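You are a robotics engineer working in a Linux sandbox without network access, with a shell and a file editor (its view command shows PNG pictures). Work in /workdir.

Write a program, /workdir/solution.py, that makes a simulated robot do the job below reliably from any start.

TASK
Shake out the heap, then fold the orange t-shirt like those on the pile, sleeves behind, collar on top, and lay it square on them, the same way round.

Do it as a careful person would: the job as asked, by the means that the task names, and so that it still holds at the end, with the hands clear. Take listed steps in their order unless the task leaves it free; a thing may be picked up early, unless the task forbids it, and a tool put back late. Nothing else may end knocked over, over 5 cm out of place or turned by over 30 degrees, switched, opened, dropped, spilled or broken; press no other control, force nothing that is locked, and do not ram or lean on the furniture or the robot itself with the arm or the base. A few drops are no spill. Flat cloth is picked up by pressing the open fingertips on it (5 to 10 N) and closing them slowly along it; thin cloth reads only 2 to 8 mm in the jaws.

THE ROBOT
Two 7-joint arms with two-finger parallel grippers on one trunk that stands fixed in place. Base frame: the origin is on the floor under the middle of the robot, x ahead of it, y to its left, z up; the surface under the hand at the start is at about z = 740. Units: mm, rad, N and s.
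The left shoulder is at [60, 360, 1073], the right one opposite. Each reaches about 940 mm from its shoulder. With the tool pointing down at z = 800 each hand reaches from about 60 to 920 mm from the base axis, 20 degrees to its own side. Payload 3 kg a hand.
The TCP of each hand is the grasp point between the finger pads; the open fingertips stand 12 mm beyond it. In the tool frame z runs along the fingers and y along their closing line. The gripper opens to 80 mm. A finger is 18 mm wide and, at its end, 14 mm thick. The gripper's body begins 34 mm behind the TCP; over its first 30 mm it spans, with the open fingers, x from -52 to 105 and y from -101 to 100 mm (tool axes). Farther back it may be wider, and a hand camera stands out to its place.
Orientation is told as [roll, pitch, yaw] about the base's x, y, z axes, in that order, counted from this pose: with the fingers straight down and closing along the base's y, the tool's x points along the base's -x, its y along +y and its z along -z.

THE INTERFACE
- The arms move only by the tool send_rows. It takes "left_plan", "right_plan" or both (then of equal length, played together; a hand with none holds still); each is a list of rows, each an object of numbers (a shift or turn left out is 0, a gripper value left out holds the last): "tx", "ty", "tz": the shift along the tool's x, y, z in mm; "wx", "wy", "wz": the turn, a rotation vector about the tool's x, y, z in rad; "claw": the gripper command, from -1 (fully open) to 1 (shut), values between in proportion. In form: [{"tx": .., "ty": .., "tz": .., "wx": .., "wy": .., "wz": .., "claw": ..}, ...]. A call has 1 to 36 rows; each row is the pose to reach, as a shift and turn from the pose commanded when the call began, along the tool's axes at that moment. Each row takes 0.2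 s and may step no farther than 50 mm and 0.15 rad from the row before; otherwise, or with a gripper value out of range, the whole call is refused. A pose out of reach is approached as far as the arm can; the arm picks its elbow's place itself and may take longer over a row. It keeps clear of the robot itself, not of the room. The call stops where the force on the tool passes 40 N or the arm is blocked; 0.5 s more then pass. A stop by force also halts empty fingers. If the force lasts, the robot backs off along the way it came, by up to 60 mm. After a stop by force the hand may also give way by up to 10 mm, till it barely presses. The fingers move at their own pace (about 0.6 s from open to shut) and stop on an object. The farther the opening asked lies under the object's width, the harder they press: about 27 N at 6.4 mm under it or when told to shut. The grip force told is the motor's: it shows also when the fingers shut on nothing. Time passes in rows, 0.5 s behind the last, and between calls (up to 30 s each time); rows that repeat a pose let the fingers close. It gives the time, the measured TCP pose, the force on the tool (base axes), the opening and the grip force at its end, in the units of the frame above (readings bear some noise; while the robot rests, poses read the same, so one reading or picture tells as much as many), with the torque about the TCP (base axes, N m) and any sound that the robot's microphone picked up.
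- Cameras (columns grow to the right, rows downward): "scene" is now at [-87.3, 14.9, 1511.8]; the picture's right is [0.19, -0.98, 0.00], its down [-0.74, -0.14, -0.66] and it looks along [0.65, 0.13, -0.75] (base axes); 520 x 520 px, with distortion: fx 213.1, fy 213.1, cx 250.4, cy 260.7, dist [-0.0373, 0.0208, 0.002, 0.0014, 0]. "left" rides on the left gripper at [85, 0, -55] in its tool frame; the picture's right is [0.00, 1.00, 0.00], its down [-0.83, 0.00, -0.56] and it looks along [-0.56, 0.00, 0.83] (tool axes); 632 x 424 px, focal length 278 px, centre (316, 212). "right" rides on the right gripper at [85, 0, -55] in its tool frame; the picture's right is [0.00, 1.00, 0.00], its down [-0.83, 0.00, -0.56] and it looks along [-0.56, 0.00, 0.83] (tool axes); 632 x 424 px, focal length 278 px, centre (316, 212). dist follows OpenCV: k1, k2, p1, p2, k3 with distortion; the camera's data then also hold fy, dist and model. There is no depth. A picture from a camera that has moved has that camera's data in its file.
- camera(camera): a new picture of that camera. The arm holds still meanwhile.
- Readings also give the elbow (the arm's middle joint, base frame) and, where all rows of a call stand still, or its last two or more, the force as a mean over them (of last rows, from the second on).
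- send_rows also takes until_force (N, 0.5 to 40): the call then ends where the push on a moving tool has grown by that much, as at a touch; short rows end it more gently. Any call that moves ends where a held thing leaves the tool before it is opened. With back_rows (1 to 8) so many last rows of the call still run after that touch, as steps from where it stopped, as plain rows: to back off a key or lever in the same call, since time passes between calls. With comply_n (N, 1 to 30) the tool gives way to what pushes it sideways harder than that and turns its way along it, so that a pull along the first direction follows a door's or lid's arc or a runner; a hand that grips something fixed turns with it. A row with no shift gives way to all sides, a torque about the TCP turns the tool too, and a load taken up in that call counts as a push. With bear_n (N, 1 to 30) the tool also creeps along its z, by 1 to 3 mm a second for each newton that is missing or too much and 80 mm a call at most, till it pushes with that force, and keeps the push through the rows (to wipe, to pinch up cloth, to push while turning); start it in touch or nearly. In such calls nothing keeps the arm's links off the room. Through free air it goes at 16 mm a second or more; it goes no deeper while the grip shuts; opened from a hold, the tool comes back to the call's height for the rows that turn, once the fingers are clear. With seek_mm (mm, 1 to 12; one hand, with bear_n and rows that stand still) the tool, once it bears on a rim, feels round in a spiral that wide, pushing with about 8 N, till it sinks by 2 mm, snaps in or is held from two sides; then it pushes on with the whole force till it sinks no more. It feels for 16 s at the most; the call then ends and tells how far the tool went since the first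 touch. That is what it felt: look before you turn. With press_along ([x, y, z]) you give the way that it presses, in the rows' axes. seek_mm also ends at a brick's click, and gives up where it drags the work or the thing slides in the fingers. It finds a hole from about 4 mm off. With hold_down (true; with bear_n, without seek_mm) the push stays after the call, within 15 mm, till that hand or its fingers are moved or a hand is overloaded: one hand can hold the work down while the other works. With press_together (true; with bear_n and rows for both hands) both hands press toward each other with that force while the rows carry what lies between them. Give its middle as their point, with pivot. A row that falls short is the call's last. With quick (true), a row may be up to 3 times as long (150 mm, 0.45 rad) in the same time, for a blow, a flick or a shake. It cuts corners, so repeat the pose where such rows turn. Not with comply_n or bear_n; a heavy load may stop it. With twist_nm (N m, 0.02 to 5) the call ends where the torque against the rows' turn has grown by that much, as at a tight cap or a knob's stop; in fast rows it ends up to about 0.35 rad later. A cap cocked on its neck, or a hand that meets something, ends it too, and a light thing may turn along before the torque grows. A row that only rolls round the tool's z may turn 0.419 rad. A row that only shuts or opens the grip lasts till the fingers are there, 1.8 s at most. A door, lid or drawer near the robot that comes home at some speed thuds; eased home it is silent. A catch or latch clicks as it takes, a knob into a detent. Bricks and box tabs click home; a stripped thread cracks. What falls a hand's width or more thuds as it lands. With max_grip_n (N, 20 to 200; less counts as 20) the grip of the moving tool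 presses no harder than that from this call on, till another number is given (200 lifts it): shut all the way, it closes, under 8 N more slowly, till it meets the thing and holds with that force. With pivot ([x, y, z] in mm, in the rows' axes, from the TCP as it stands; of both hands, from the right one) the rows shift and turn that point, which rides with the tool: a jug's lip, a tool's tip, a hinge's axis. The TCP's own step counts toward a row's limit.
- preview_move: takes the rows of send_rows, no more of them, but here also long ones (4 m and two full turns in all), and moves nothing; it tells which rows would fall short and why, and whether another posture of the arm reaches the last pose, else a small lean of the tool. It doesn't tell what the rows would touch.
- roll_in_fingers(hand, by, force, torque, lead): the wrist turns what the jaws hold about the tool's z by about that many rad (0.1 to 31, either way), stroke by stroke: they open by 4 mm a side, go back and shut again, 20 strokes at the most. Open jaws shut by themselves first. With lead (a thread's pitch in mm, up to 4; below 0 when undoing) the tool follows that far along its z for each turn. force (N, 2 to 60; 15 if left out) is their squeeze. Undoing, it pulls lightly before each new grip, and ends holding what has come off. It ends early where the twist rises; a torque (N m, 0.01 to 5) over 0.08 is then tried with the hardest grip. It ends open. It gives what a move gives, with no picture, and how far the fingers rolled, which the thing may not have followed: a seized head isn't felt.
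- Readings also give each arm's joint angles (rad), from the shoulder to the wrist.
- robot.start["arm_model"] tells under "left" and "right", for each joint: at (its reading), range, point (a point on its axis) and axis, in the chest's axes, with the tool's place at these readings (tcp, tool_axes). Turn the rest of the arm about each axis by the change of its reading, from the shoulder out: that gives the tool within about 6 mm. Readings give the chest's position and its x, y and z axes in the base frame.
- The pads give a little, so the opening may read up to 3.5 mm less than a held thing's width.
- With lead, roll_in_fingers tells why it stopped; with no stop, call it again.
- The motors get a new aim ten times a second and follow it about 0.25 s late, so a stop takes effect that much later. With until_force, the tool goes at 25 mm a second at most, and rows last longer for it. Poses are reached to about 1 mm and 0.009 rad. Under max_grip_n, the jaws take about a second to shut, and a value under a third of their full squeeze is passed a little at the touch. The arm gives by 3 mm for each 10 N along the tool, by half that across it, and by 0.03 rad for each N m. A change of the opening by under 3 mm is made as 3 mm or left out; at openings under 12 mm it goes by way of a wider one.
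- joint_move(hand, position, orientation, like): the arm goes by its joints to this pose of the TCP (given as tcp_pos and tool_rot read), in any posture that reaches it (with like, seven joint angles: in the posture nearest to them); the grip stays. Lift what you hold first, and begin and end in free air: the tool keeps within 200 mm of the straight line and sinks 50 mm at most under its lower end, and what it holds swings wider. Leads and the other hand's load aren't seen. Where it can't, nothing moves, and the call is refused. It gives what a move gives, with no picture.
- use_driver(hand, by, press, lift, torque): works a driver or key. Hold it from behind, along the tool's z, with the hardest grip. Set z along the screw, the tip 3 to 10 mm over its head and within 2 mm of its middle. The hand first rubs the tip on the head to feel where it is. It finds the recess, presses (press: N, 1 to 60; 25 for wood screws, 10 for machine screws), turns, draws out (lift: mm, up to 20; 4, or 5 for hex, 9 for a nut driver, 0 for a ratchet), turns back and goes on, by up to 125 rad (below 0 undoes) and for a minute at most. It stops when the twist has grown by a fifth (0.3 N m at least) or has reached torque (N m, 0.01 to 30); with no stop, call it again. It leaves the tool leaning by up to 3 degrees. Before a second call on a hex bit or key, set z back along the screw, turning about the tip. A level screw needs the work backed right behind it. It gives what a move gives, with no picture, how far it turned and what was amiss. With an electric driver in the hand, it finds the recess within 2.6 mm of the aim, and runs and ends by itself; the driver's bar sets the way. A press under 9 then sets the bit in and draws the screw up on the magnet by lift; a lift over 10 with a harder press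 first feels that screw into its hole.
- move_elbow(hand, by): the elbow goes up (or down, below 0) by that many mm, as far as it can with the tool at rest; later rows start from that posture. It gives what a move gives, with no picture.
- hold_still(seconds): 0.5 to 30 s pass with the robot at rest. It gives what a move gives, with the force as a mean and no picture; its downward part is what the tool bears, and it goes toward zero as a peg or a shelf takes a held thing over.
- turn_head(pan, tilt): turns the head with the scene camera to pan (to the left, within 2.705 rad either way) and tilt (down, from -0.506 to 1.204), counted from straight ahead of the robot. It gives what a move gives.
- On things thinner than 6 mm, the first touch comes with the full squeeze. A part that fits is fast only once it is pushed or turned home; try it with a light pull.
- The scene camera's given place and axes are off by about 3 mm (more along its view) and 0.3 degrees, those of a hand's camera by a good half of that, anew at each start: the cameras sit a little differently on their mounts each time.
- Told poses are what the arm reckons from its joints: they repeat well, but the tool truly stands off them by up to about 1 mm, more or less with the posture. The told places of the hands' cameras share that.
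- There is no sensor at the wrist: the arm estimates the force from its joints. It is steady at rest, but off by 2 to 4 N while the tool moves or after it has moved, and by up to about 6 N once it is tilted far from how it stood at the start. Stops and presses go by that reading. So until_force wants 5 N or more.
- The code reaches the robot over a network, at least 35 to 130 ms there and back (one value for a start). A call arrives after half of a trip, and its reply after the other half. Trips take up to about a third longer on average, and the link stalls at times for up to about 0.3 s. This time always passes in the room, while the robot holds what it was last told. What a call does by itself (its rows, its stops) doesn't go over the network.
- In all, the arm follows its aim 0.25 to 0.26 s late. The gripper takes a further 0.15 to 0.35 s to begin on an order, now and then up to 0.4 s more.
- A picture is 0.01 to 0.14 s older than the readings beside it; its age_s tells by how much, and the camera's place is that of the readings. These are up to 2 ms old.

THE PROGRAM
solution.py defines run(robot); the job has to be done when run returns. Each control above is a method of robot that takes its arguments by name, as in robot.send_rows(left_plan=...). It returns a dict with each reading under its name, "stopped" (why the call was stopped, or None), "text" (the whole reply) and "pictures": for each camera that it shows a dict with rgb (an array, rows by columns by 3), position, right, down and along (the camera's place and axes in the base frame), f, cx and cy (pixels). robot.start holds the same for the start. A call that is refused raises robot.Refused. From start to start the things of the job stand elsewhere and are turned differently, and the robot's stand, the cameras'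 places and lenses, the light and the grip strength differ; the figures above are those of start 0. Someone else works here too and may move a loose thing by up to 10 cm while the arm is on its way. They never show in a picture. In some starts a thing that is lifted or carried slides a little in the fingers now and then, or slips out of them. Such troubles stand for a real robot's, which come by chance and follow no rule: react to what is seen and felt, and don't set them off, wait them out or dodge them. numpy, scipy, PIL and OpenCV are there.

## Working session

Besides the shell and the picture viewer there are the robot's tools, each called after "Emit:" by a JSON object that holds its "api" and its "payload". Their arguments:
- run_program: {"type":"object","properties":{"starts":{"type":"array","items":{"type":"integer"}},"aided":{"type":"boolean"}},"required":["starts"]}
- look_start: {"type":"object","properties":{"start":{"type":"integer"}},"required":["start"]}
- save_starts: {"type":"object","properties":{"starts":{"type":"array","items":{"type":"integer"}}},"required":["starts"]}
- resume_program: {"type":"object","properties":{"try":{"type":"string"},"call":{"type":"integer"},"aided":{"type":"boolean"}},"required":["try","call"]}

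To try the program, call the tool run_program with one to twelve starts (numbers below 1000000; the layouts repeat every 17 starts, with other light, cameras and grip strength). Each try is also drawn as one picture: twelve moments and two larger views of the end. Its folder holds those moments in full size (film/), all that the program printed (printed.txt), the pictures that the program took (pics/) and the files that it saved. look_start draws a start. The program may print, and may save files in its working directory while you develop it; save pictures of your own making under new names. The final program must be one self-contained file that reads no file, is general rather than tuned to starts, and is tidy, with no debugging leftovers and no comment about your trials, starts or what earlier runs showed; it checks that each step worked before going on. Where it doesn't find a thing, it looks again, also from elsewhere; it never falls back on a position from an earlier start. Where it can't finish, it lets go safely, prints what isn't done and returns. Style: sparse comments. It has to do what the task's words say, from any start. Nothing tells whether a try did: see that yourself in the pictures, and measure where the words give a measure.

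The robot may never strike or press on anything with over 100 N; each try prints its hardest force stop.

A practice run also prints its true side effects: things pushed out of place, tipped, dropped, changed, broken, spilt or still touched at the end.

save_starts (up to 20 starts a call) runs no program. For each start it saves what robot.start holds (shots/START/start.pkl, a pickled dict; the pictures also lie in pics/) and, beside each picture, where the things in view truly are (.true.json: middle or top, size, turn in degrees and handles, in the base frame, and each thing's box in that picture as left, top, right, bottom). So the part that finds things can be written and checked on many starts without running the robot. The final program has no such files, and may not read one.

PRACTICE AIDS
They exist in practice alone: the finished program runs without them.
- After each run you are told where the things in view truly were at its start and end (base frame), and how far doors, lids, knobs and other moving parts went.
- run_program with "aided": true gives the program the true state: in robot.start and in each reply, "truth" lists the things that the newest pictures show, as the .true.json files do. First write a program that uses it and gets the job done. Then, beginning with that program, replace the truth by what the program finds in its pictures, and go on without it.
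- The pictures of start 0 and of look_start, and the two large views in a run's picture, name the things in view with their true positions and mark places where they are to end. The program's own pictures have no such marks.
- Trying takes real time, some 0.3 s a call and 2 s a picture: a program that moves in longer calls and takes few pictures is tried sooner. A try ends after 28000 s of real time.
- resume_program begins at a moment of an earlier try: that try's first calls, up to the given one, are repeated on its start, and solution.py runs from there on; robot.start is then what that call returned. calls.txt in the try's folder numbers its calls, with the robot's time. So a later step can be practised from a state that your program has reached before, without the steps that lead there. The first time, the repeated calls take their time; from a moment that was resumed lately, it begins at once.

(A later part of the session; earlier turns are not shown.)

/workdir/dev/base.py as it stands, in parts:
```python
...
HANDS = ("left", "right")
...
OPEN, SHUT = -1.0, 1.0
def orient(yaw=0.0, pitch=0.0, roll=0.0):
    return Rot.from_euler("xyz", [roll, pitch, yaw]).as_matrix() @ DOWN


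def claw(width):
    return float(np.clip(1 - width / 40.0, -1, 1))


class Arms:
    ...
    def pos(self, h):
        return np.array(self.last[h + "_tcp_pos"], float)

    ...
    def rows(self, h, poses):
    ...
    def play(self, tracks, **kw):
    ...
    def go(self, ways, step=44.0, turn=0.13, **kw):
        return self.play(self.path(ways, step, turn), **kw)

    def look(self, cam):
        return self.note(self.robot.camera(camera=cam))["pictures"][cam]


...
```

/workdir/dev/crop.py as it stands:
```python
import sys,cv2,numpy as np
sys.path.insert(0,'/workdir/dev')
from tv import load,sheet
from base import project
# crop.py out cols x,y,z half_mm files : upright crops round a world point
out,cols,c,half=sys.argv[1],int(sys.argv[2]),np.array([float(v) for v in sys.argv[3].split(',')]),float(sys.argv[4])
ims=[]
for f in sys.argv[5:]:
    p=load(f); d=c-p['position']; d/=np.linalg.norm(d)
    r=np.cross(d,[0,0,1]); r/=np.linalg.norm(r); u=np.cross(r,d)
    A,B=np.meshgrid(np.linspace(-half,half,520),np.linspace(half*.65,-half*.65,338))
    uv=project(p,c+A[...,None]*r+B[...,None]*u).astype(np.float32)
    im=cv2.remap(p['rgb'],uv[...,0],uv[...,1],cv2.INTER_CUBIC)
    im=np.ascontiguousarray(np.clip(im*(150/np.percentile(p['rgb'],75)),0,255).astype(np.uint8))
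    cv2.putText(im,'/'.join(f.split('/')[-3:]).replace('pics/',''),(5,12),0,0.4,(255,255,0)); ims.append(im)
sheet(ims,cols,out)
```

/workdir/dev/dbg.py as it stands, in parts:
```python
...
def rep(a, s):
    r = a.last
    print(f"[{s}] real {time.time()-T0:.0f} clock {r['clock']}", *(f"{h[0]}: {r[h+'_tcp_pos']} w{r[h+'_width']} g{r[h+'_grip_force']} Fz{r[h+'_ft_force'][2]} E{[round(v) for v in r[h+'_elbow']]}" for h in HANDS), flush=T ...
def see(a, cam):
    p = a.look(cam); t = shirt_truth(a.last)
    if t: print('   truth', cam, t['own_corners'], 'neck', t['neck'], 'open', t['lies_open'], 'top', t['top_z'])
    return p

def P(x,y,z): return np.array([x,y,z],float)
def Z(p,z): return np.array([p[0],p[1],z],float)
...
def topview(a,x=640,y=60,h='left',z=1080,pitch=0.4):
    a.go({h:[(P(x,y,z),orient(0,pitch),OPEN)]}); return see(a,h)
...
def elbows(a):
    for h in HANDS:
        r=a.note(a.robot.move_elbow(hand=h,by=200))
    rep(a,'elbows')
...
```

View /workdir/v/m.png

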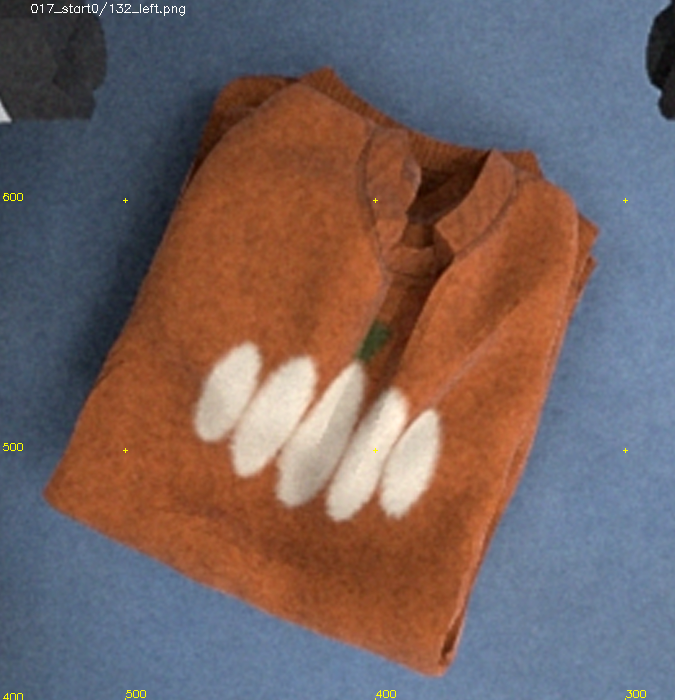

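```bash
cd /workdir; cat > dev/e13.py <<'EOF'

def run(robot):
    a = Arms(robot); rep(a,'start')
    R=orient(-0.4); p=(592,384)
    for w in (20,44):
        a.go({'left':[(Z(p,860),R,claw(w)),(Z(p,806),)]}); rep(a,'down')
        a.play({'left':[(a.pos('left'),R,c) for c in np.linspace(claw(w),-1,6)]}); rep(a,'spread')
        a.go({'left':[(Z(p,880),R)]}); see(a,'right')
        topview(a,590,400,z=1000,pitch=0.6)
EOF
cat dev/base.py dev/dbg.py dev/e13.py > solution.py
```

```text
(no output)
```

Emit:
{"api": "resume_program", "payload": {"try": "runs/017_start0", "call": 99, "aided": true}}

```text
start 0: the program ran to its end; ended at 199 s after 12 calls; force stops 0; side effects: none; picture: runs/019_start0/film.png
truly, at the start (base frame, mm): orange t-shirt middle [534.0, 140.0, 772.0], its own corners (two of the hem, then the upper outer ends) [[456.0, 155.0, 741.0], [528.0, 145.0, 741.0], [558.0, 33.0, 741.0], [499.0, 228.0, 741.0]], the middle of its top edge [610.0, 98.0, 745.0], 21% lying open; folded orange t-shirt middle [546.0, 414.0, 771.0], turned -113.0 degrees; folded orange t-shirt middle [541.0, 412.0, 750.0], turned -116.0 degrees; honey jar middle [411.0, -295.0, 777.0], turned 0.0 degrees; jam jar middle [411.0, -371.0, 777.0], turned 0.0 degrees; gift crate middle [610.0, -485.0, 763.0], turned -90.0 degrees
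truly, at the end (base frame, mm): orange t-shirt middle [527.0, 416.0, 797.0], its own corners (two of the hem, then the upper outer ends) [[648.0, 435.0, 787.0], [591.0, 358.0, 785.0], [534.0, 367.0, 793.0], [546.0, 460.0, 806.0]], the middle of its top edge [617.0, 379.0, 783.0], 26% lying open; folded orange t-shirt middle [546.0, 414.0, 771.0], turned -113.0 degrees; folded orange t-shirt middle [541.0, 412.0, 750.0], turned -116.0 degrees; honey jar middle [411.0, -295.0, 777.0], turned 0.0 degrees; jam jar middle [411.0, -371.0, 777.0], turned 0.0 degrees
[start] real 192 clock 178.4 l: [591.3, 400.7, 1000.8] w79.8 g0.1 Fz-0.6 E[260, 365, 1331] r: [450.4, -0.1, 950.8] w26.2 g0.0 Fz-2.2 E[133, -297, 1385]
[down] real 197 clock 180.7 l: [591.8, 382.7, 806.7] w20.4 g0.1 Fz0.2 E[267, 363, 1326] r: [450.0, 0.0, 951.0] w26.2 g0.0 Fz-2.3 E[133, -297, 1385]
[spread] real 251 clock 188.3 l: [592.1, 383.3, 806.0] w79.0 g0.0 Fz1.5 E[267, 363, 1326] r: [450.2, 0.1, 950.8] w26.2 g0.0 Fz-2.0 E[133, -297, 1385]
   truth right [[647.0, 435.0, 788.0], [590.0, 360.0, 785.0], [534.0, 368.0, 793.0], [546.0, 460.0, 806.0]] neck [616.0, 382.0, 783.0] open 0.25 top 829.0
   truth left [[647.0, 435.0, 788.0], [590.0, 360.0, 785.0], [534.0, 368.0, 793.0], [546.0, 460.0, 806.0]] neck [616.0, 382.0, 783.0] open 0.25 top 829.0
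[down] real 270 clock 193.9 l: [592.4, 383.7, 806.7] w43.5 g0.1 Fz1.9 E[267, 365, 1325] r: [449.9, 0.1, 951.0] w26.2 g0.1 Fz-2.5 E[133, -297, 1385]
[spread] real 290 clock 195.9 l: [592.7, 383.8, 806.8] w79.6 g0.1 Fz2.7 E[267, 365, 1326] r: [450.1, 0.1, 950.9] w26.2 g0.1 Fz-2.5 E[133, -297, 1385]
   truth right [[648.0, 435.0, 787.0], [591.0, 358.0, 785.0], [534.0, 367.0, 793.0], [546.0, 460.0, 806.0]] neck [617.0, 379.0, 783.0] open 0.26 top 829.0
   truth left [[648.0, 435.0, 787.0], [591.0, 358.0, 785.0], [534.0, 367.0, 793.0], [546.0, 460.0, 806.0]] neck [617.0, 379.0, 783.0] open 0.26 top 829.0
```

```bash
cd /workdir; python3 dev/tv.py v/a.png 3 1.86 400,680,280,560,808 runs/019_start0/pics/*left.png;  python3 dev/crop.py v/b.png 3 546,400,800 160 runs/019_start0/pics/*right.png; python3 -c "
import cv2,numpy as np
a,b=[cv2.imread(f'v/{n}.png') for n in 'ab']
cv2.imwrite('v/m.png',np.vstack([a[:,:1560],b[:,:1560]]))"
```

```text
(no output)
```

View /workdir/v/m.png

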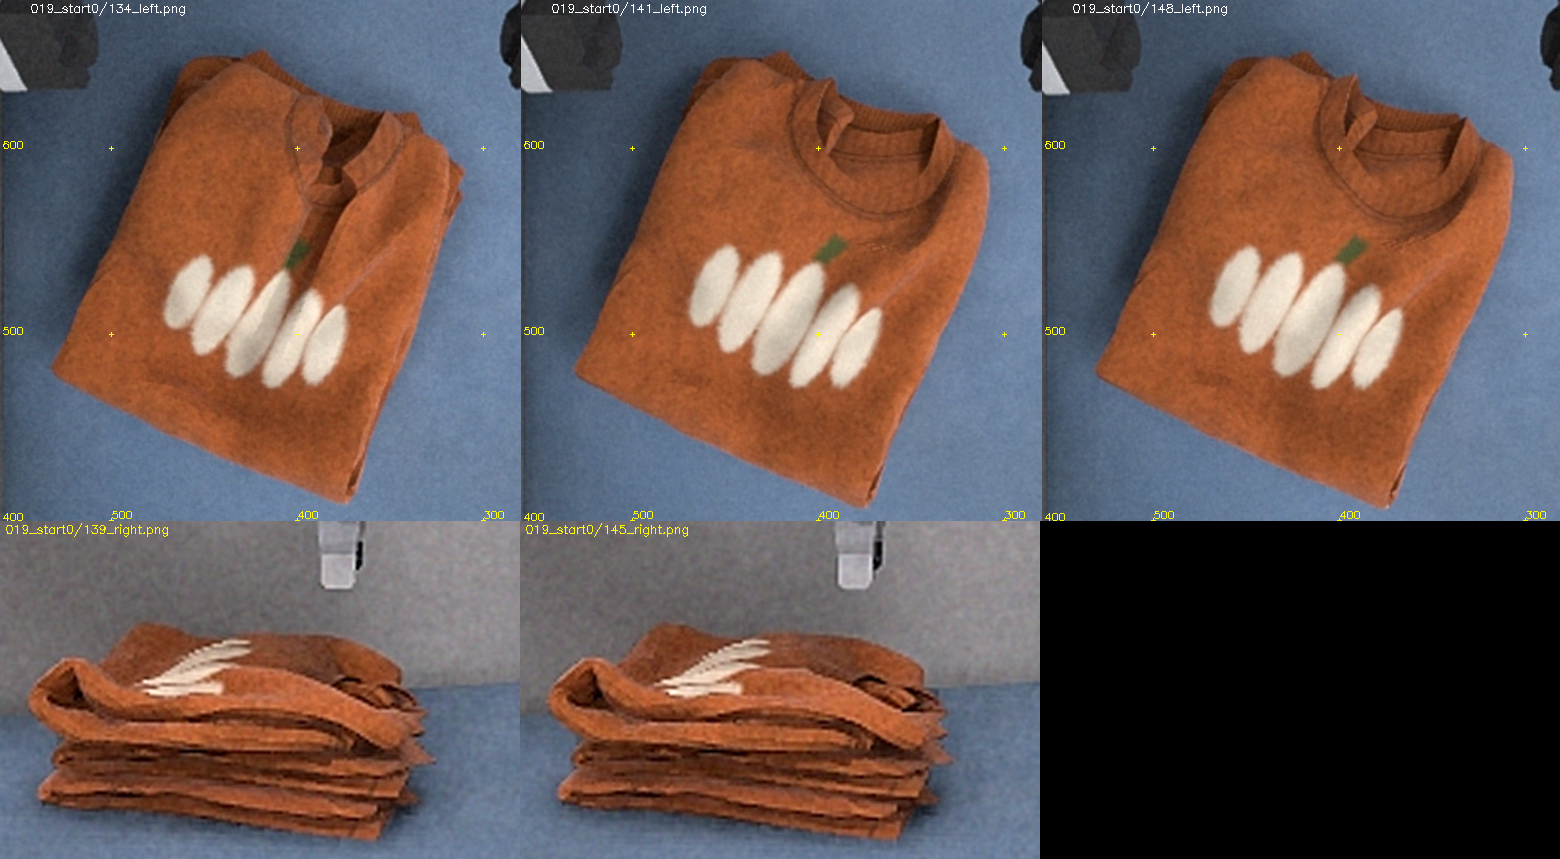

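```bash
cd /workdir; tail -1 runs/019_start0/calls.txt; cat > dev/e13.py <<'EOF'

def run(robot):
    a = Arms(robot); rep(a,'start')
    R=orient(-0.4); d=np.array([0.92,-0.39]); n=np.array([0.39,0.92]); c=np.array([546,414])
    for s in (-35,35):
        p=c-d*100+n*s
        a.go({'left':[(Z(p,860),R,OPEN),(Z(p,808),)]}); rep(a,'down')
        a.play({'left':[(a.pos('left'),R,OPEN)]*8},bear_n=15); rep(a,'press'); see(a,'right')
        a.go({'left':[(Z(p,880),R)]}); see(a,'right')
    for s in (-35,35):
        p=c-d*30+n*s
        a.go({'left':[(Z(p,860),R,OPEN),(Z(p,816),),(Z(p-d*60,816),),(Z(p-d*60,880),)]},step=15); rep(a,'stroke')
        see(a,'right')
    topview(a,590,400,z=1000,pitch=0.6)
EOF
cat dev/base.py dev/dbg.py dev/e13.py > solution.py
```

```text
111 199.3 s camera
```

Emit:
{"api": "resume_program", "payload": {"try": "runs/019_start0", "call": 111, "aided": true}}

```text
start 0: the program ran to its end; ended at 222 s after 16 calls; force stops 0; side effects: none; picture: runs/020_start0/film.png
truly, at the start (base frame, mm): orange t-shirt middle [534.0, 140.0, 772.0], its own corners (two of the hem, then the upper outer ends) [[456.0, 155.0, 741.0], [528.0, 145.0, 741.0], [558.0, 33.0, 741.0], [499.0, 228.0, 741.0]], the middle of its top edge [610.0, 98.0, 745.0], 21% lying open; folded orange t-shirt middle [546.0, 414.0, 771.0], turned -113.0 degrees; folded orange t-shirt middle [541.0, 412.0, 750.0], turned -116.0 degrees; honey jar middle [411.0, -295.0, 777.0], turned 0.0 degrees; jam jar middle [411.0, -371.0, 777.0], turned 0.0 degrees; gift crate middle [610.0, -485.0, 763.0], turned -90.0 degrees
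truly, at the end (base frame, mm): orange t-shirt middle [525.0, 416.0, 795.0], its own corners (two of the hem, then the upper outer ends) [[649.0, 439.0, 787.0], [591.0, 357.0, 786.0], [534.0, 367.0, 793.0], [545.0, 461.0, 805.0]], the middle of its top edge [617.0, 377.0, 783.0], 26% lying open; folded orange t-shirt middle [547.0, 414.0, 771.0], turned -113.0 degrees; folded orange t-shirt middle [541.0, 412.0, 750.0], turned -116.0 degrees; honey jar middle [411.0, -295.0, 777.0], turned 0.0 degrees; jam jar middle [411.0, -371.0, 777.0], turned 0.0 degrees
[start] real 208 clock 199.3 l: [589.8, 399.9, 999.8] w79.8 g0.1 Fz1.8 E[259, 363, 1332] r: [450.1, 0.1, 950.9] w26.2 g0.0 Fz-1.7 E[133, -297, 1385]
[down] real 218 clock 201.6 l: [439.9, 420.0, 808.8] w79.8 g0.1 Fz0.5 E[191, 373, 1372] r: [450.0, 0.0, 951.0] w26.2 g0.0 Fz-1.5 E[133, -297, 1385]
[press] real 261 clock 203.8 l: [440.9, 420.4, 799.9] w79.8 g0.2 Fz15.6 E[201, 375, 1367] r: [449.9, 0.0, 951.0] w26.2 g0.1 Fz-1.3 E[133, -297, 1385]
   truth right [[648.0, 435.0, 788.0], [591.0, 358.0, 786.0], [534.0, 367.0, 793.0], [545.0, 460.0, 806.0]] neck [617.0, 379.0, 783.0] open 0.26 top 824.0
   truth right [[648.0, 436.0, 787.0], [591.0, 358.0, 785.0], [534.0, 367.0, 793.0], [546.0, 461.0, 806.0]] neck [617.0, 379.0, 783.0] open 0.26 top 821.0
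[down] real 294 clock 206.7 l: [467.5, 485.6, 808.8] w79.8 g0.1 Fz-0.6 E[211, 388, 1361] r: [449.9, 0.2, 951.1] w26.2 g0.2 Fz-2.2 E[133, -297, 1385]
[press] real 325 clock 208.9 l: [468.6, 486.2, 798.5] w79.8 g0.0 Fz15.1 E[221, 389, 1356] r: [449.9, -0.1, 951.0] w26.2 g0.1 Fz-2.6 E[133, -297, 1385]
   truth right [[649.0, 437.0, 787.0], [591.0, 358.0, 786.0], [534.0, 367.0, 793.0], [545.0, 461.0, 806.0]] neck [617.0, 379.0, 783.0] open 0.26 top 818.0
   truth right [[649.0, 437.0, 787.0], [591.0, 358.0, 785.0], [534.0, 367.0, 793.0], [546.0, 461.0, 806.0]] neck [617.0, 379.0, 783.0] open 0.26 top 819.0
[stroke] real 359 clock 214.9 l: [449.4, 417.1, 879.6] w79.8 g0.1 Fz-1.3 E[119, 373, 1394] r: [450.2, 0.1, 950.9] w26.2 g0.1 Fz-2.4 E[133, -297, 1385]
   truth right [[649.0, 437.0, 787.0], [591.0, 357.0, 786.0], [534.0, 367.0, 793.0], [545.0, 461.0, 805.0]] neck [617.0, 377.0, 783.0] open 0.26 top 819.0
[stroke] real 374 clock 219.5 l: [477.3, 481.1, 880.3] w79.8 g0.1 Fz-0.4 E[149, 384, 1386] r: [450.3, 0.2, 950.8] w26.2 g0.1 Fz-1.7 E[133, -297, 1385]
   truth right [[649.0, 439.0, 787.0], [591.0, 357.0, 786.0], [534.0, 367.0, 793.0], [545.0, 461.0, 805.0]] neck [617.0, 377.0, 783.0] open 0.26 top 818.0
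   truth left [[649.0, 439.0, 787.0], [591.0, 357.0, 786.0], [534.0, 367.0, 793.0], [545.0, 461.0, 805.0]] neck [617.0, 377.0, 783.0] open 0.26 top 818.0
```

```bash
cd /workdir; python3 dev/tv.py v/a.png 3 1.3 400,680,280,560,808 runs/020_start0/pics/*left.png;  python3 dev/crop.py v/b.png 3 546,400,800 160 runs/020_start0/pics/*right.png; python3 -c "
import cv2,numpy as np
a,b=[cv2.imread(f'v/{n}.png') for n in 'ab']
a=np.pad(a,((0,0),(0,1560-a.shape[1]),(0,0)))
cv2.imwrite('v/m.png',np.vstack([a[:,:1560],b[:,:1560]]))"
```

```text
(no output)
```

View /workdir/v/m.png

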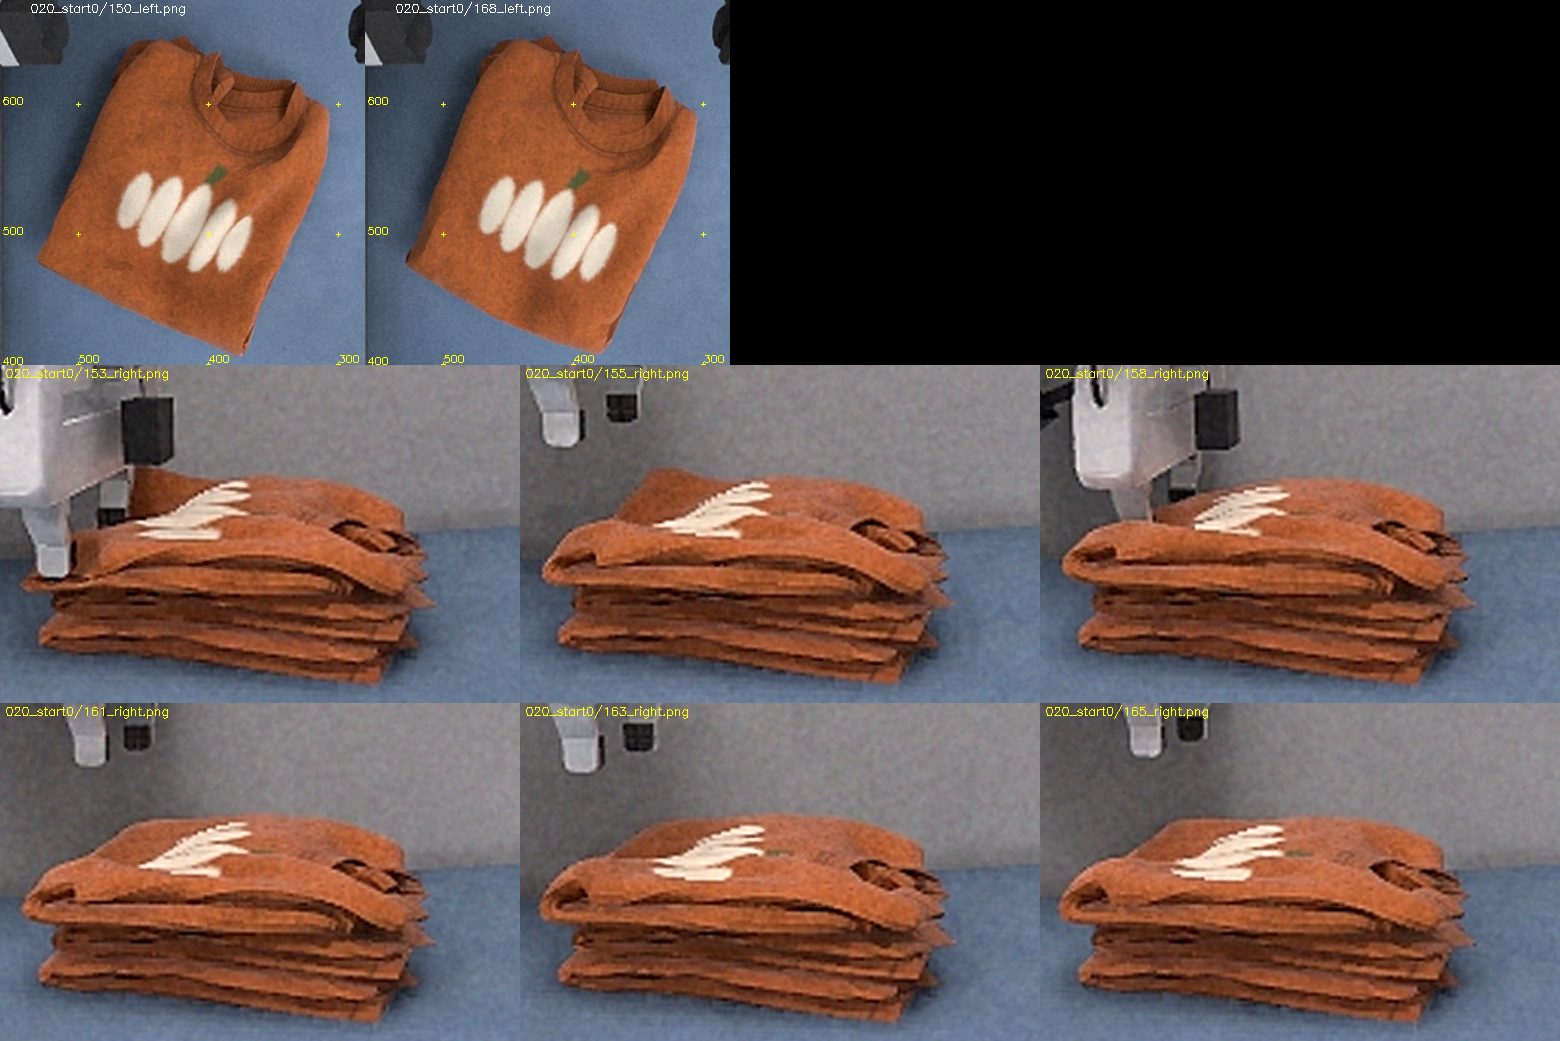

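```bash
cd /workdir; for r in 006 007 010 011 012; do ls runs/${r}_start0/pics/*left.png | tail -1; done > /tmp/l.txt; cat /tmp/l.txt; python3 dev/tv.py v/m.png 3 0.95 320,880,-270,330 runs/002_start1/pics/$(ls runs/002_start1/pics | grep left.png | head -2 | tail -1) $(cat /tmp/l.txt)
```

```text
runs/006_start0/pics/021_left.png
runs/007_start0/pics/040_left.png
runs/010_start0/pics/079_left.png
runs/011_start0/pics/094_left.png
runs/012_start0/pics/101_left.png
```

View /workdir/v/m.png

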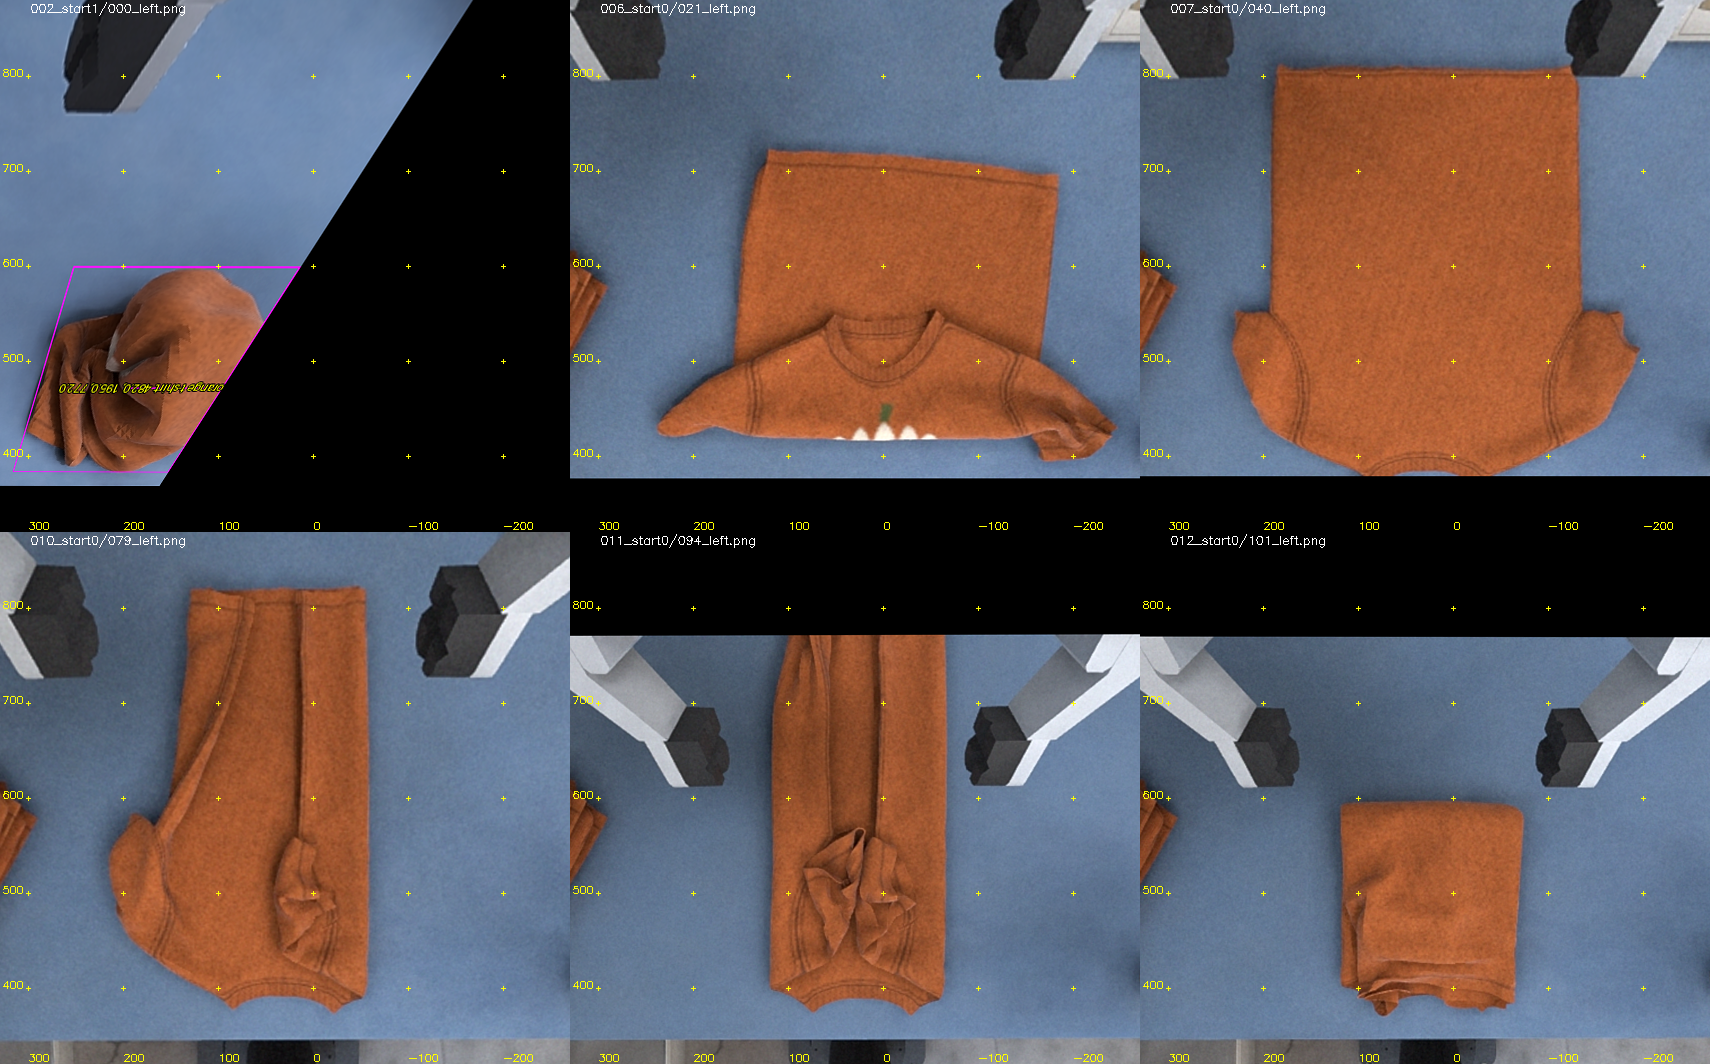

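```bash
cd /workdir; cat > dev/e14.py <<'EOF'

def run(robot):
    a = Arms(robot); rep(a,'start')
    def f(s):
        l,r=a.last['left_ft_force'],a.last['right_ft_force']
        print(s,'gap',round(a.pos('left')[1]-a.pos('right')[1]),l,r,a.last['left_width'],a.last['right_width'],a.last['left_grip_force'],a.last['right_grip_force'],a.last['stopped'],a.last['clock'],flush=True)
    def both(g): return {'left':[(P(560,120+g/2,1250),)],'right':[(P(560,120-g/2,1250),)]}
    a.go(both(300)); f('in')
    r=a.go(both(520),step=10,until_force=5); f('until'); print(r['text'][:300]); see(a,'scene')
    a.go(both(380)); f('in')
    for g in range(400,521,15):
        a.go(both(g)); f('step')
        if a.last['right_ft_force'][1]-a.last['left_ft_force'][1]>24: break
    see(a,'scene')
EOF
cat dev/base.py dev/dbg.py dev/e14.py > solution.py
```

```text
(no output)
```

Emit:
{"api": "resume_program", "payload": {"try": "runs/004_start0", "call": 12, "aided": true}}

```text
start 0: the program ran to its end; ended at 35 s after 14 calls; force stops 0; side effects: tee is still touched; picture: runs/021_start0/film.png
truly, at the start (base frame, mm): orange t-shirt middle [534.0, 140.0, 772.0], its own corners (two of the hem, then the upper outer ends) [[456.0, 155.0, 741.0], [528.0, 145.0, 741.0], [558.0, 33.0, 741.0], [499.0, 228.0, 741.0]], the middle of its top edge [610.0, 98.0, 745.0], 21% lying open; folded orange t-shirt middle [546.0, 414.0, 771.0], turned -113.0 degrees; folded orange t-shirt middle [541.0, 412.0, 750.0], turned -116.0 degrees; honey jar middle [411.0, -295.0, 777.0], turned 0.0 degrees; jam jar middle [411.0, -371.0, 777.0], turned 0.0 degrees; gift crate middle [610.0, -485.0, 763.0], turned -90.0 degrees
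truly, at the end (base frame, mm): orange t-shirt middle [553.0, 114.0, 1176.0], its own corners (two of the hem, then the upper outer ends) [[548.0, 244.0, 987.0], [540.0, -39.0, 996.0], [559.0, -145.0, 1241.0], [561.0, 372.0, 1249.0]], the middle of its top edge [559.0, 121.0, 1177.0], 15% lying open
[start] real 135 clock 19.7 l: [560.1, 330.4, 1250.2] w3.6 g26.7 Fz-0.9 E[84, 358, 1399] r: [560.1, -89.5, 1250.7] w4.4 g27.2 Fz-0.8 E[145, -318, 1386]
in gap 299 [-1.7, -2.3, 0.1] [0.9, 2.0, -3.7] 3.6 4.4 28.0 26.9 None 20.8
stopped: stopped in row 12 (right hand): the force on the tool changed by as much as was asked; the commanded pose now lies on the row's line, as far along as the tool got
until gap 491 [1.7, -4.7, 1.5] [0.5, 7.0, -2.4] 3.6 4.4 26.9 27.0 stopped in row 12 (right hand): the force on the tool changed by as much as was asked; the commanded pose now lies on the row's line, as far along as the tool got 25.8
clock: 25.8
left_tcp_pos: [560.8, 366.2, 1249.8]
left_tool_rot: [0.0, -0.001, -1.571]
left_ft_force: [1.7, -4.7, 1.5]
left_ft_torque: [0.13, 0.01, 0.07]
left_width: 3.6
left_grip_force: 26.9
left_joint angles: [0.028, -0.182, -0.037, 1.815, -0.003, 1.508, -1.58]
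left_elbow: [83.9, 362.0, 1399.0]
rig
   truth scene [[548.0, 242.0, 975.0], [544.0, -49.0, 990.0], [559.0, -132.0, 1240.0], [561.0, 359.0, 1248.0]] neck [565.0, 120.0, 1166.0] open 0.14 top 1260.0
in gap 381 [-0.6, -3.7, -0.4] [1.1, 1.3, -0.5] 3.6 4.4 27.6 26.3 None 27.0
step gap 401 [0.8, -3.5, -0.9] [0.9, 1.8, -1.8] 3.6 4.4 27.0 27.9 None 27.8
step gap 414 [-0.9, -3.7, -2.2] [1.3, 3.4, -2.7] 3.6 4.4 27.2 27.4 None 28.6
step gap 430 [-0.6, -2.2, -1.5] [0.2, 3.0, -2.6] 3.6 4.4 26.7 26.5 None 29.5
step gap 445 [1.3, -1.2, -1.7] [1.2, 1.9, -2.0] 3.6 4.4 27.2 26.6 None 30.3
step gap 460 [1.4, -3.7, -0.8] [0.9, 3.2, -2.2] 3.6 4.4 26.5 26.9 None 31.1
step gap 474 [1.0, -3.6, -0.2] [1.5, 3.9, -1.9] 3.6 4.4 26.9 27.5 None 32.0
step gap 489 [1.7, -5.4, -0.8] [1.0, 6.9, -0.9] 3.6 4.4 26.7 26.9 None 32.8
step gap 503 [1.3, -8.3, -1.6] [-1.4, 9.3, -1.7] 3.6 4.4 27.0 26.9 None 33.6
step gap 517 [2.4, -12.5, 0.0] [-0.2, 12.5, -3.0] 3.6 4.4 26.7 27.4 None 34.6
   truth scene [[547.0, 245.0, 987.0], [540.0, -39.0, 996.0], [559.0, -145.0, 1241.0], [561.0, 372.0, 1249.0]] neck [558.0, 121.0, 1177.0] open 0.14 top 1263.0
```

```bash
cd /workdir; cat > dev/e15.py <<'EOF'

def run(robot):
    a = Arms(robot)
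    def pv(name,W):
        r=robot.preview_move(**{h+'_plan':a.rows(h,[(p,r,None) for p,r in w]) for h,w in W.items()}); print(name,r['text'][:400],flush=True)
    def home():
        a.go({h:[(a.pos(h)+P(0,0,60),)] for h in HANDS})
        a.go({'left':[(P(520,300,1000),orient(0))],'right':[(P(520,-300,1000),orient(0))]}); rep(a,'home'); elbows(a)
    home()
    for xh,yc,tf in ((865,0,-0.42),(800,40,-0.15),(700,100,0)):
      for far,near,s in (('right','left',-1),('left','right',1)):
        RF=orient(0,tf); 
        pf,qf,pn,qn=(xh-27,yc+s*144),(xh-27,yc+s*48),(xh-330,yc+s*185),(xh-330,yc+s*5)
        a.go({far:[(Z(pf,900),RF)],near:[(P(xh-330,yc-s*100,900),orient(0,-0.35))]}); rep(a,'pre')
        for tn,yw in ((-0.35,0),(0,0),(-0.2,0)):
            RN=orient(yw,tn)
            pv(f'{xh} {far} {tn}',{far:[(Z(pf,860),RF),(Z(pf,755),RF),(Z((np.array(pf)+qf)/2,795),RF),(Z(qf,766),RF)],near:[(Z(pn,860),RN),(Z(pn,755),RN),(Z((np.array(pn)+qn)/2,835),RN),(Z(qn,770),RN)]})
        a.go({far:[(Z(pf,875),RF)],near:[(Z(pn,875),orient(0,-0.35))]}); rep(a,'over'); see(a,'scene')
        a.go({far:[(Z(qf,875),)],near:[(Z(qn,875),)]}); rep(a,'folded')
        a.go({near:[(P(xh-330,yc-s*150,920),)]})
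        home()
    for xh,yc in ((865,0),(865,-50)):
      for yw,t in ((90,-0.3),(60,-0.42),(70,-0.42)):
        RL,RR=orient(-math.radians(yw),t),orient(math.radians(yw),t)
        pv(f'half {xh} {yc} {yw}',{h:[(P(650,yc+s*150,950),R),(P(xh-22,yc+s*68,820),R),(P(xh-22,yc+s*68,757),R),(P(xh-200,yc+s*68,910),R),(P(xh-380,yc+s*68,775),R)] for h,s,R in (('left',1,RL),('right',-1,RR))})
EOF
cat dev/base.py dev/dbg.py dev/e15.py > solution.py
```

```text
(no output)
```

Emit:
{"api": "run_program", "payload": {"starts": [15], "aided": true}}

```text
start 15: the program ran to its end; ended at 96 s after 82 calls; force stops 0; side effects: none; picture: runs/022_start15/film.png
truly, at the start (base frame, mm): orange t-shirt middle [709.0, 128.0, 772.0], its own corners (two of the hem, then the upper outer ends) [[632.0, 108.0, 741.0], [702.0, 130.0, 741.0], [776.0, 40.0, 741.0], [641.0, 193.0, 741.0]], the middle of its top edge [796.0, 121.0, 745.0], 20% lying open; honey jar middle [561.0, -295.0, 777.0], turned 0.0 degrees; jam jar middle [561.0, -371.0, 777.0], turned 0.0 degrees; folded orange t-shirt middle [804.0, 327.0, 771.0], turned -107.0 degrees; pillar candle middle [561.0, -447.0, 781.0], turned 0.0 degrees; folded orange t-shirt middle [799.0, 320.0, 750.0], turned -109.0 degrees
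truly, at the end (base frame, mm): orange t-shirt middle [709.0, 128.0, 772.0], its own corners (two of the hem, then the upper outer ends) [[632.0, 108.0, 741.0], [702.0, 130.0, 741.0], [776.0, 40.0, 741.0], [641.0, 193.0, 741.0]], the middle of its top edge [796.0, 121.0, 745.0], 20% lying open; honey jar middle [561.0, -295.0, 777.0], turned 0.0 degrees; jam jar middle [561.0, -371.0, 777.0], turned 0.0 degrees; pillar candle middle [561.0, -447.0, 781.0], turned 0.0 degrees; tea tin middle [561.0, -523.0, 780.0], turned 0.0 degrees; folded orange t-shirt middle [804.0, 327.0, 771.0], turned -107.0 degrees; cinnamon tin middle [561.0, -599.0, 782.0], turned 0.0 degrees; folded orange t-shirt middle [799.0, 320.0, 750.0], turned -109.0 degrees; gift crate middle [760.0, -485.0, 763.0], turned -90.0 degrees
   truth scene [[632.0, 108.0, 741.0], [702.0, 130.0, 741.0], [776.0, 40.0, 741.0], [641.0, 193.0, 741.0]] neck [796.0, 121.0, 745.0] open 0.2 top 851.0
[folded] real 92 clock 70.5 l: [369.7, 93.9, 874.7] w80.0 g0.3 Fz-2.6 E[27, 227, 1369] r: [672.4, 51.3, 874.6] w80.0 g0.1 Fz0.2 E[288, -185, 1229]
[home] real 99 clock 76.9 l: [519.6, 301.1, 1001.0] w80.0 g0.0 Fz-0.5 E[81, 234, 1374] r: [520.4, -299.8, 1000.2] w80.0 g0.1 Fz-0.7 E[95, -372, 1397]
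[elbows] real 103 clock 79.9 l: [519.1, 301.1, 1000.8] w80.0 g0.0 Fz-0.1 E[90, 350, 1398] r: [520.4, -299.8, 1000.3] w80.0 g0.1 Fz-0.2 E[95, -372, 1397]
[pre] real 106 clock 82.9 l: [673.2, 243.3, 900.6] w80.0 g0.1 Fz-1.3 E[267, 335, 1324] r: [370.1, -0.2, 900.9] w80.0 g0.1 Fz-0.2 E[126, -290, 1385]
700 left -0.35 every row is in reach
700 left 0 every row is in reach
700 left -0.2 every row is in reach
[over] real 109 clock 85.4 l: [673.1, 243.7, 875.1] w80.0 g0.1 Fz-1.2 E[279, 334, 1314] r: [370.1, 285.2, 874.2] w80.0 g0.1 Fz0.5 E[193, -128, 1260]
   truth scene [[632.0, 108.0, 741.0], [702.0, 130.0, 741.0], [776.0, 40.0, 741.0], [641.0, 193.0, 741.0]] neck [796.0, 121.0, 745.0] open 0.2 top 851.0
[folded] real 113 clock 87.8 l: [673.1, 149.4, 873.7] w80.0 g0.1 Fz0.0 E[288, 302, 1299] r: [369.4, 104.9, 874.5] w80.0 g0.0 Fz0.5 E[167, -223, 1350]
[home] real 119 clock 93.4 l: [519.2, 300.4, 1000.1] w80.0 g0.0 Fz-0.1 E[92, 352, 1398] r: [519.4, -300.9, 1000.0] w80.0 g0.1 Fz-0.5 E[95, -382, 1397]
[elbows] real 121 clock 95.2 l: [519.7, 299.9, 1000.0] w80.0 g0.0 Fz-0.4 E[92, 352, 1398] r: [519.4, -300.7, 1000.0] w80.0 g0.1 Fz-0.6 E[95, -382, 1397]
half 865 0 90 left hand would fall short: row 2, 3 (row 2: the arm is stretched; short by 13.0 mm and 0.0 rad; another posture of the arm reaches the last pose)
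right hand would fall short: row 2, 3 (row 2: the arm is stretched; short by 13.0 mm and 0.0 rad; another posture of the arm reaches the last pose)
half 865 0 60 every row is in reach
half 865 0 70 every row is in reach
half 865 -50 90 left hand would fall short: row 2, 3 (row 2: the arm is stretched; short by 31.0 mm and 0.0 rad; another posture of the arm reaches the last pose)
right hand would fall short: row 3 (row 3: the arm is stretched; short by 32.0 mm and 0.0 rad; another posture of the arm reaches the last pose)
half 865 -50 60 every row is in reach
half 865 -50 70 left hand would fall short: row 3 (row 3: the arm is stretched; short by 42.0 mm and 0.0 rad; another posture of the arm reaches the last pose)
```

```bash
cd /workdir; sed -e 's/ w[0-9.]* g[0-9.-]* Fz[0-9.-]*//g' -e 's/real [0-9]* clock//' runs/022_start15/printed.txt | grep -v truth | cut -c1-330
```

```text
[home]  2.6 l: [519.8, 300.5, 999.7] E[92, 352, 1398] r: [519.1, -300.4, 1000.0] E[92, -358, 1398]
[elbows]  4.4 l: [520.0, 300.3, 1000.1] E[92, 352, 1398] r: [519.9, -300.5, 1000.5] E[93, -358, 1398]
[pre]  6.8 l: [535.0, 99.8, 900.0] E[191, 306, 1367] r: [837.9, -143.5, 899.7] E[337, -272, 1222]
865 right -0.35 left hand would fall short: row 1, 3, 4 (row 1: the arm would meet the other arm; short by 14.0 mm and 0.0 rad; another posture of the arm reaches the last pose)
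865 right 0 left hand would fall short: row 1 (row 1: the arm would meet the other arm; short by 106.0 mm and 0.14 rad; another posture of the arm reaches the last pose)
865 right -0.2 left hand would fall short: row 1 (row 1: the arm would meet the other arm; short by 84.0 mm and 0.035 rad; another posture of the arm reaches the last pose)
['left hand out of reach, approached as far as the arm can: row 6 (row 6: the arm would meet the other arm; short by 9.0 mm and 0.0 rad)']
[over]  8.8 l: [533.0, -135.7, 879.4] E[246, 204, 1292] r: [838.2, -143.7, 878.6] E[342, -271, 1212]
[folded]  10.1 l: [535.2, -5.5, 874.8] E[226, 259, 1336] r: [839.0, -49.6, 874.2] E[344, -231, 1170]
[home]  15.4 l: [520.2, 300.5, 1000.2] E[94, 357, 1398] r: [519.2, -299.5, 999.4] E[92, -360, 1398]
[elbows]  17.2 l: [520.0, 300.0, 1000.1] E[93, 357, 1398] r: [519.6, -299.7, 999.2] E[93, -360, 1398]
[pre]  19.7 l: [838.7, 144.4, 900.6] E[337, 274, 1223] r: [534.6, -100.0, 899.7] E[186, -298, 1368]
865 left -0.35 every row is in reach
865 left 0 left hand would fall short: row 2 (row 2: the arm would meet the other arm; short by 48.0 mm and 0.0 rad; another posture of the arm reaches the last pose)
right hand would fall short: row 1, 2 (row 1: the arm would meet the other arm; short by 46.0 mm and 0.052 rad; another posture of the arm reaches the last pose)
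865 left -0.2 every row is in reach
[over]  22.5 l: [838.1, 143.8, 875.2] E[356, 318, 1205] r: [535.6, 184.6, 875.5] E[240, -167, 1266]
[folded]  25.0 l: [838.7, 49.3, 875.2] E[359, 267, 1167] r: [534.4, 6.7, 874.2] E[217, -246, 1336]
[home]  31.7 l: [520.0, 299.6, 1001.3] E[90, 334, 1397] r: [519.6, -300.4, 1000.1] E[93, -364, 1398]
[elbows]  33.5 l: [520.1, 299.5, 1001.0] E[90, 334, 1397] r: [519.6, -300.5, 1000.1] E[93, -364, 1398]
[pre]  36.5 l: [470.6, 140.5, 899.8] E[145, 330, 1387] r: [772.6, -104.9, 901.1] E[318, -255, 1244]
800 right -0.35 every row is in reach
800 right 0 left hand would fall short: row 1 (row 1: the arm would meet the other arm; short by 68.0 mm and 0.07 rad; another posture of the arm reaches the last pose)
800 right -0.2 every row is in reach
[over]  39.5 l: [470.1, -145.4, 875.4] E[283, 249, 1284] r: [772.7, -102.1, 873.6] E[324, -251, 1231]
[folded]  41.2 l: [470.3, 35.2, 874.3] E[221, 325, 1355] r: [773.6, -9.3, 875.6] E[330, -215, 1187]
[home]  46.3 l: [520.1, 301.1, 999.7] E[92, 344, 1398] r: [518.6, -299.6, 999.7] E[92, -365, 1398]
[elbows]  48.1 l: [519.8, 301.1, 999.8] E[91, 344, 1398] r: [518.7, -299.4, 999.6] E[92, -364, 1398]
[pre]  50.8 l: [773.1, 183.3, 900.4] E[324, 325, 1262] r: [470.2, -60.7, 899.8] E[160, -296, 1377]
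800 left -0.35 every row is in reach
800 left 0 every row is in reach
800 left -0.2 every row is in reach
[over]  53.1 l: [773.3, 183.2, 875.5] E[331, 324, 1251] r: [469.4, 225.0, 875.2] E[221, -153, 1268]
[folded]  55.6 l: [772.7, 90.2, 874.6] E[338, 282, 1225] r: [472.1, 45.7, 873.8] E[196, -238, 1344]
[home]  61.3 l: [520.2, 299.9, 1000.1] E[91, 346, 1398] r: [519.2, -300.8, 999.7] E[93, -373, 1398]
[elbows]  63.1 l: [519.9, 300.1, 1000.3] E[91, 346, 1398] r: [519.0, -300.8, 999.6] E[93, -373, 1398]
[pre]  65.8 l: [370.6, 199.9, 900.3] E[-1, 281, 1384] r: [673.8, -44.0, 898.6] E[273, -225, 1280]
700 right -0.35 every row is in reach
700 right 0 every row is in reach
700 right -0.2 every row is in reach
[over]  68.0 l: [370.0, -85.4, 873.5] E[7, 145, 1313] r: [673.4, -44.7, 875.4] E[279, -222, 1272]
[folded]  70.5 l: [369.7, 93.9, 874.7] E[27, 227, 1369] r: [672.4, 51.3, 874.6] E[288, -185, 1229]
[home]  76.9 l: [519.6, 301.1, 1001.0] E[81, 234, 1374] r: [520.4, -299.8, 1000.2] E[95, -372, 1397]
[elbows]  79.9 l: [519.1, 301.1, 1000.8] E[90, 350, 1398] r: [520.4, -299.8, 1000.3] E[95, -372, 1397]
[pre]  82.9 l: [673.2, 243.3, 900.6] E[267, 335, 1324] r: [370.1, -0.2, 900.9] E[126, -290, 1385]
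700 left -0.35 every row is in reach
700 left 0 every row is in reach
700 left -0.2 every row is in reach
[over]  85.4 l: [673.1, 243.7, 875.1] E[279, 334, 1314] r: [370.1, 285.2, 874.2] E[193, -128, 1260]
[folded]  87.8 l: [673.1, 149.4, 873.7] E[288, 302, 1299] r: [369.4, 104.9, 874.5] E[167, -223, 1350]
[home]  93.4 l: [519.2, 300.4, 1000.1] E[92, 352, 1398] r: [519.4, -300.9, 1000.0] E[95, -382, 1397]
[elbows]  95.2 l: [519.7, 299.9, 1000.0] E[92, 352, 1398] r: [519.4, -300.7, 1000.0] E[95, -382, 1397]
half 865 0 90 left hand would fall short: row 2, 3 (row 2: the arm is stretched; short by 13.0 mm and 0.0 rad; another posture of the arm reaches the last pose)
right hand would fall short: row 2, 3 (row 2: the arm is stretched; short by 13.0 mm and 0.0 rad; another posture of the arm reaches the last pose)
half 865 0 60 every row is in reach
half 865 0 70 every row is in reach
half 865 -50 90 left hand would fall short: row 2, 3 (row 2: the arm is stretched; short by 31.0 mm and 0.0 rad; another posture of the arm reaches the last pose)
right hand would fall short: row 3 (row 3: the arm is stretched; short by 32.0 mm and 0.0 rad; another posture of the arm reaches the last pose)
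half 865 -50 60 every row is in reach
half 865 -50 70 left hand would fall short: row 3 (row 3: the arm is stretched; short by 42.0 mm and 0.0 rad; another posture of the arm reaches the last pose)
```

```bash
cd /workdir; cat > dev/e16.py <<'EOF'

def run(robot):
    a = Arms(robot)
    a.go({'left':[(P(470,370,1130),orient(0,0.55))],'right':[(P(470,-290,1130),orient(0,0.55))]}); a.look('left'); a.look('right')
    a.go({'left':[(P(650,370,1100),orient(0,0.3))],'right':[(P(650,-290,1100),orient(0,0.3))]}); a.look('left'); a.look('right')
    a.go({'left':[(P(620,80,1100),orient(0,0.3))],'right':[(P(450,-380,1100),orient(0,0.0))]}); a.look('left')
    a.go({'left':[(P(470,80,1130),orient(0,0.55))]}); see(a,'left'); rep(a,'end')
EOF
cat dev/base.py dev/dbg.py dev/e16.py > solution.py
```

```text
(no output)
```

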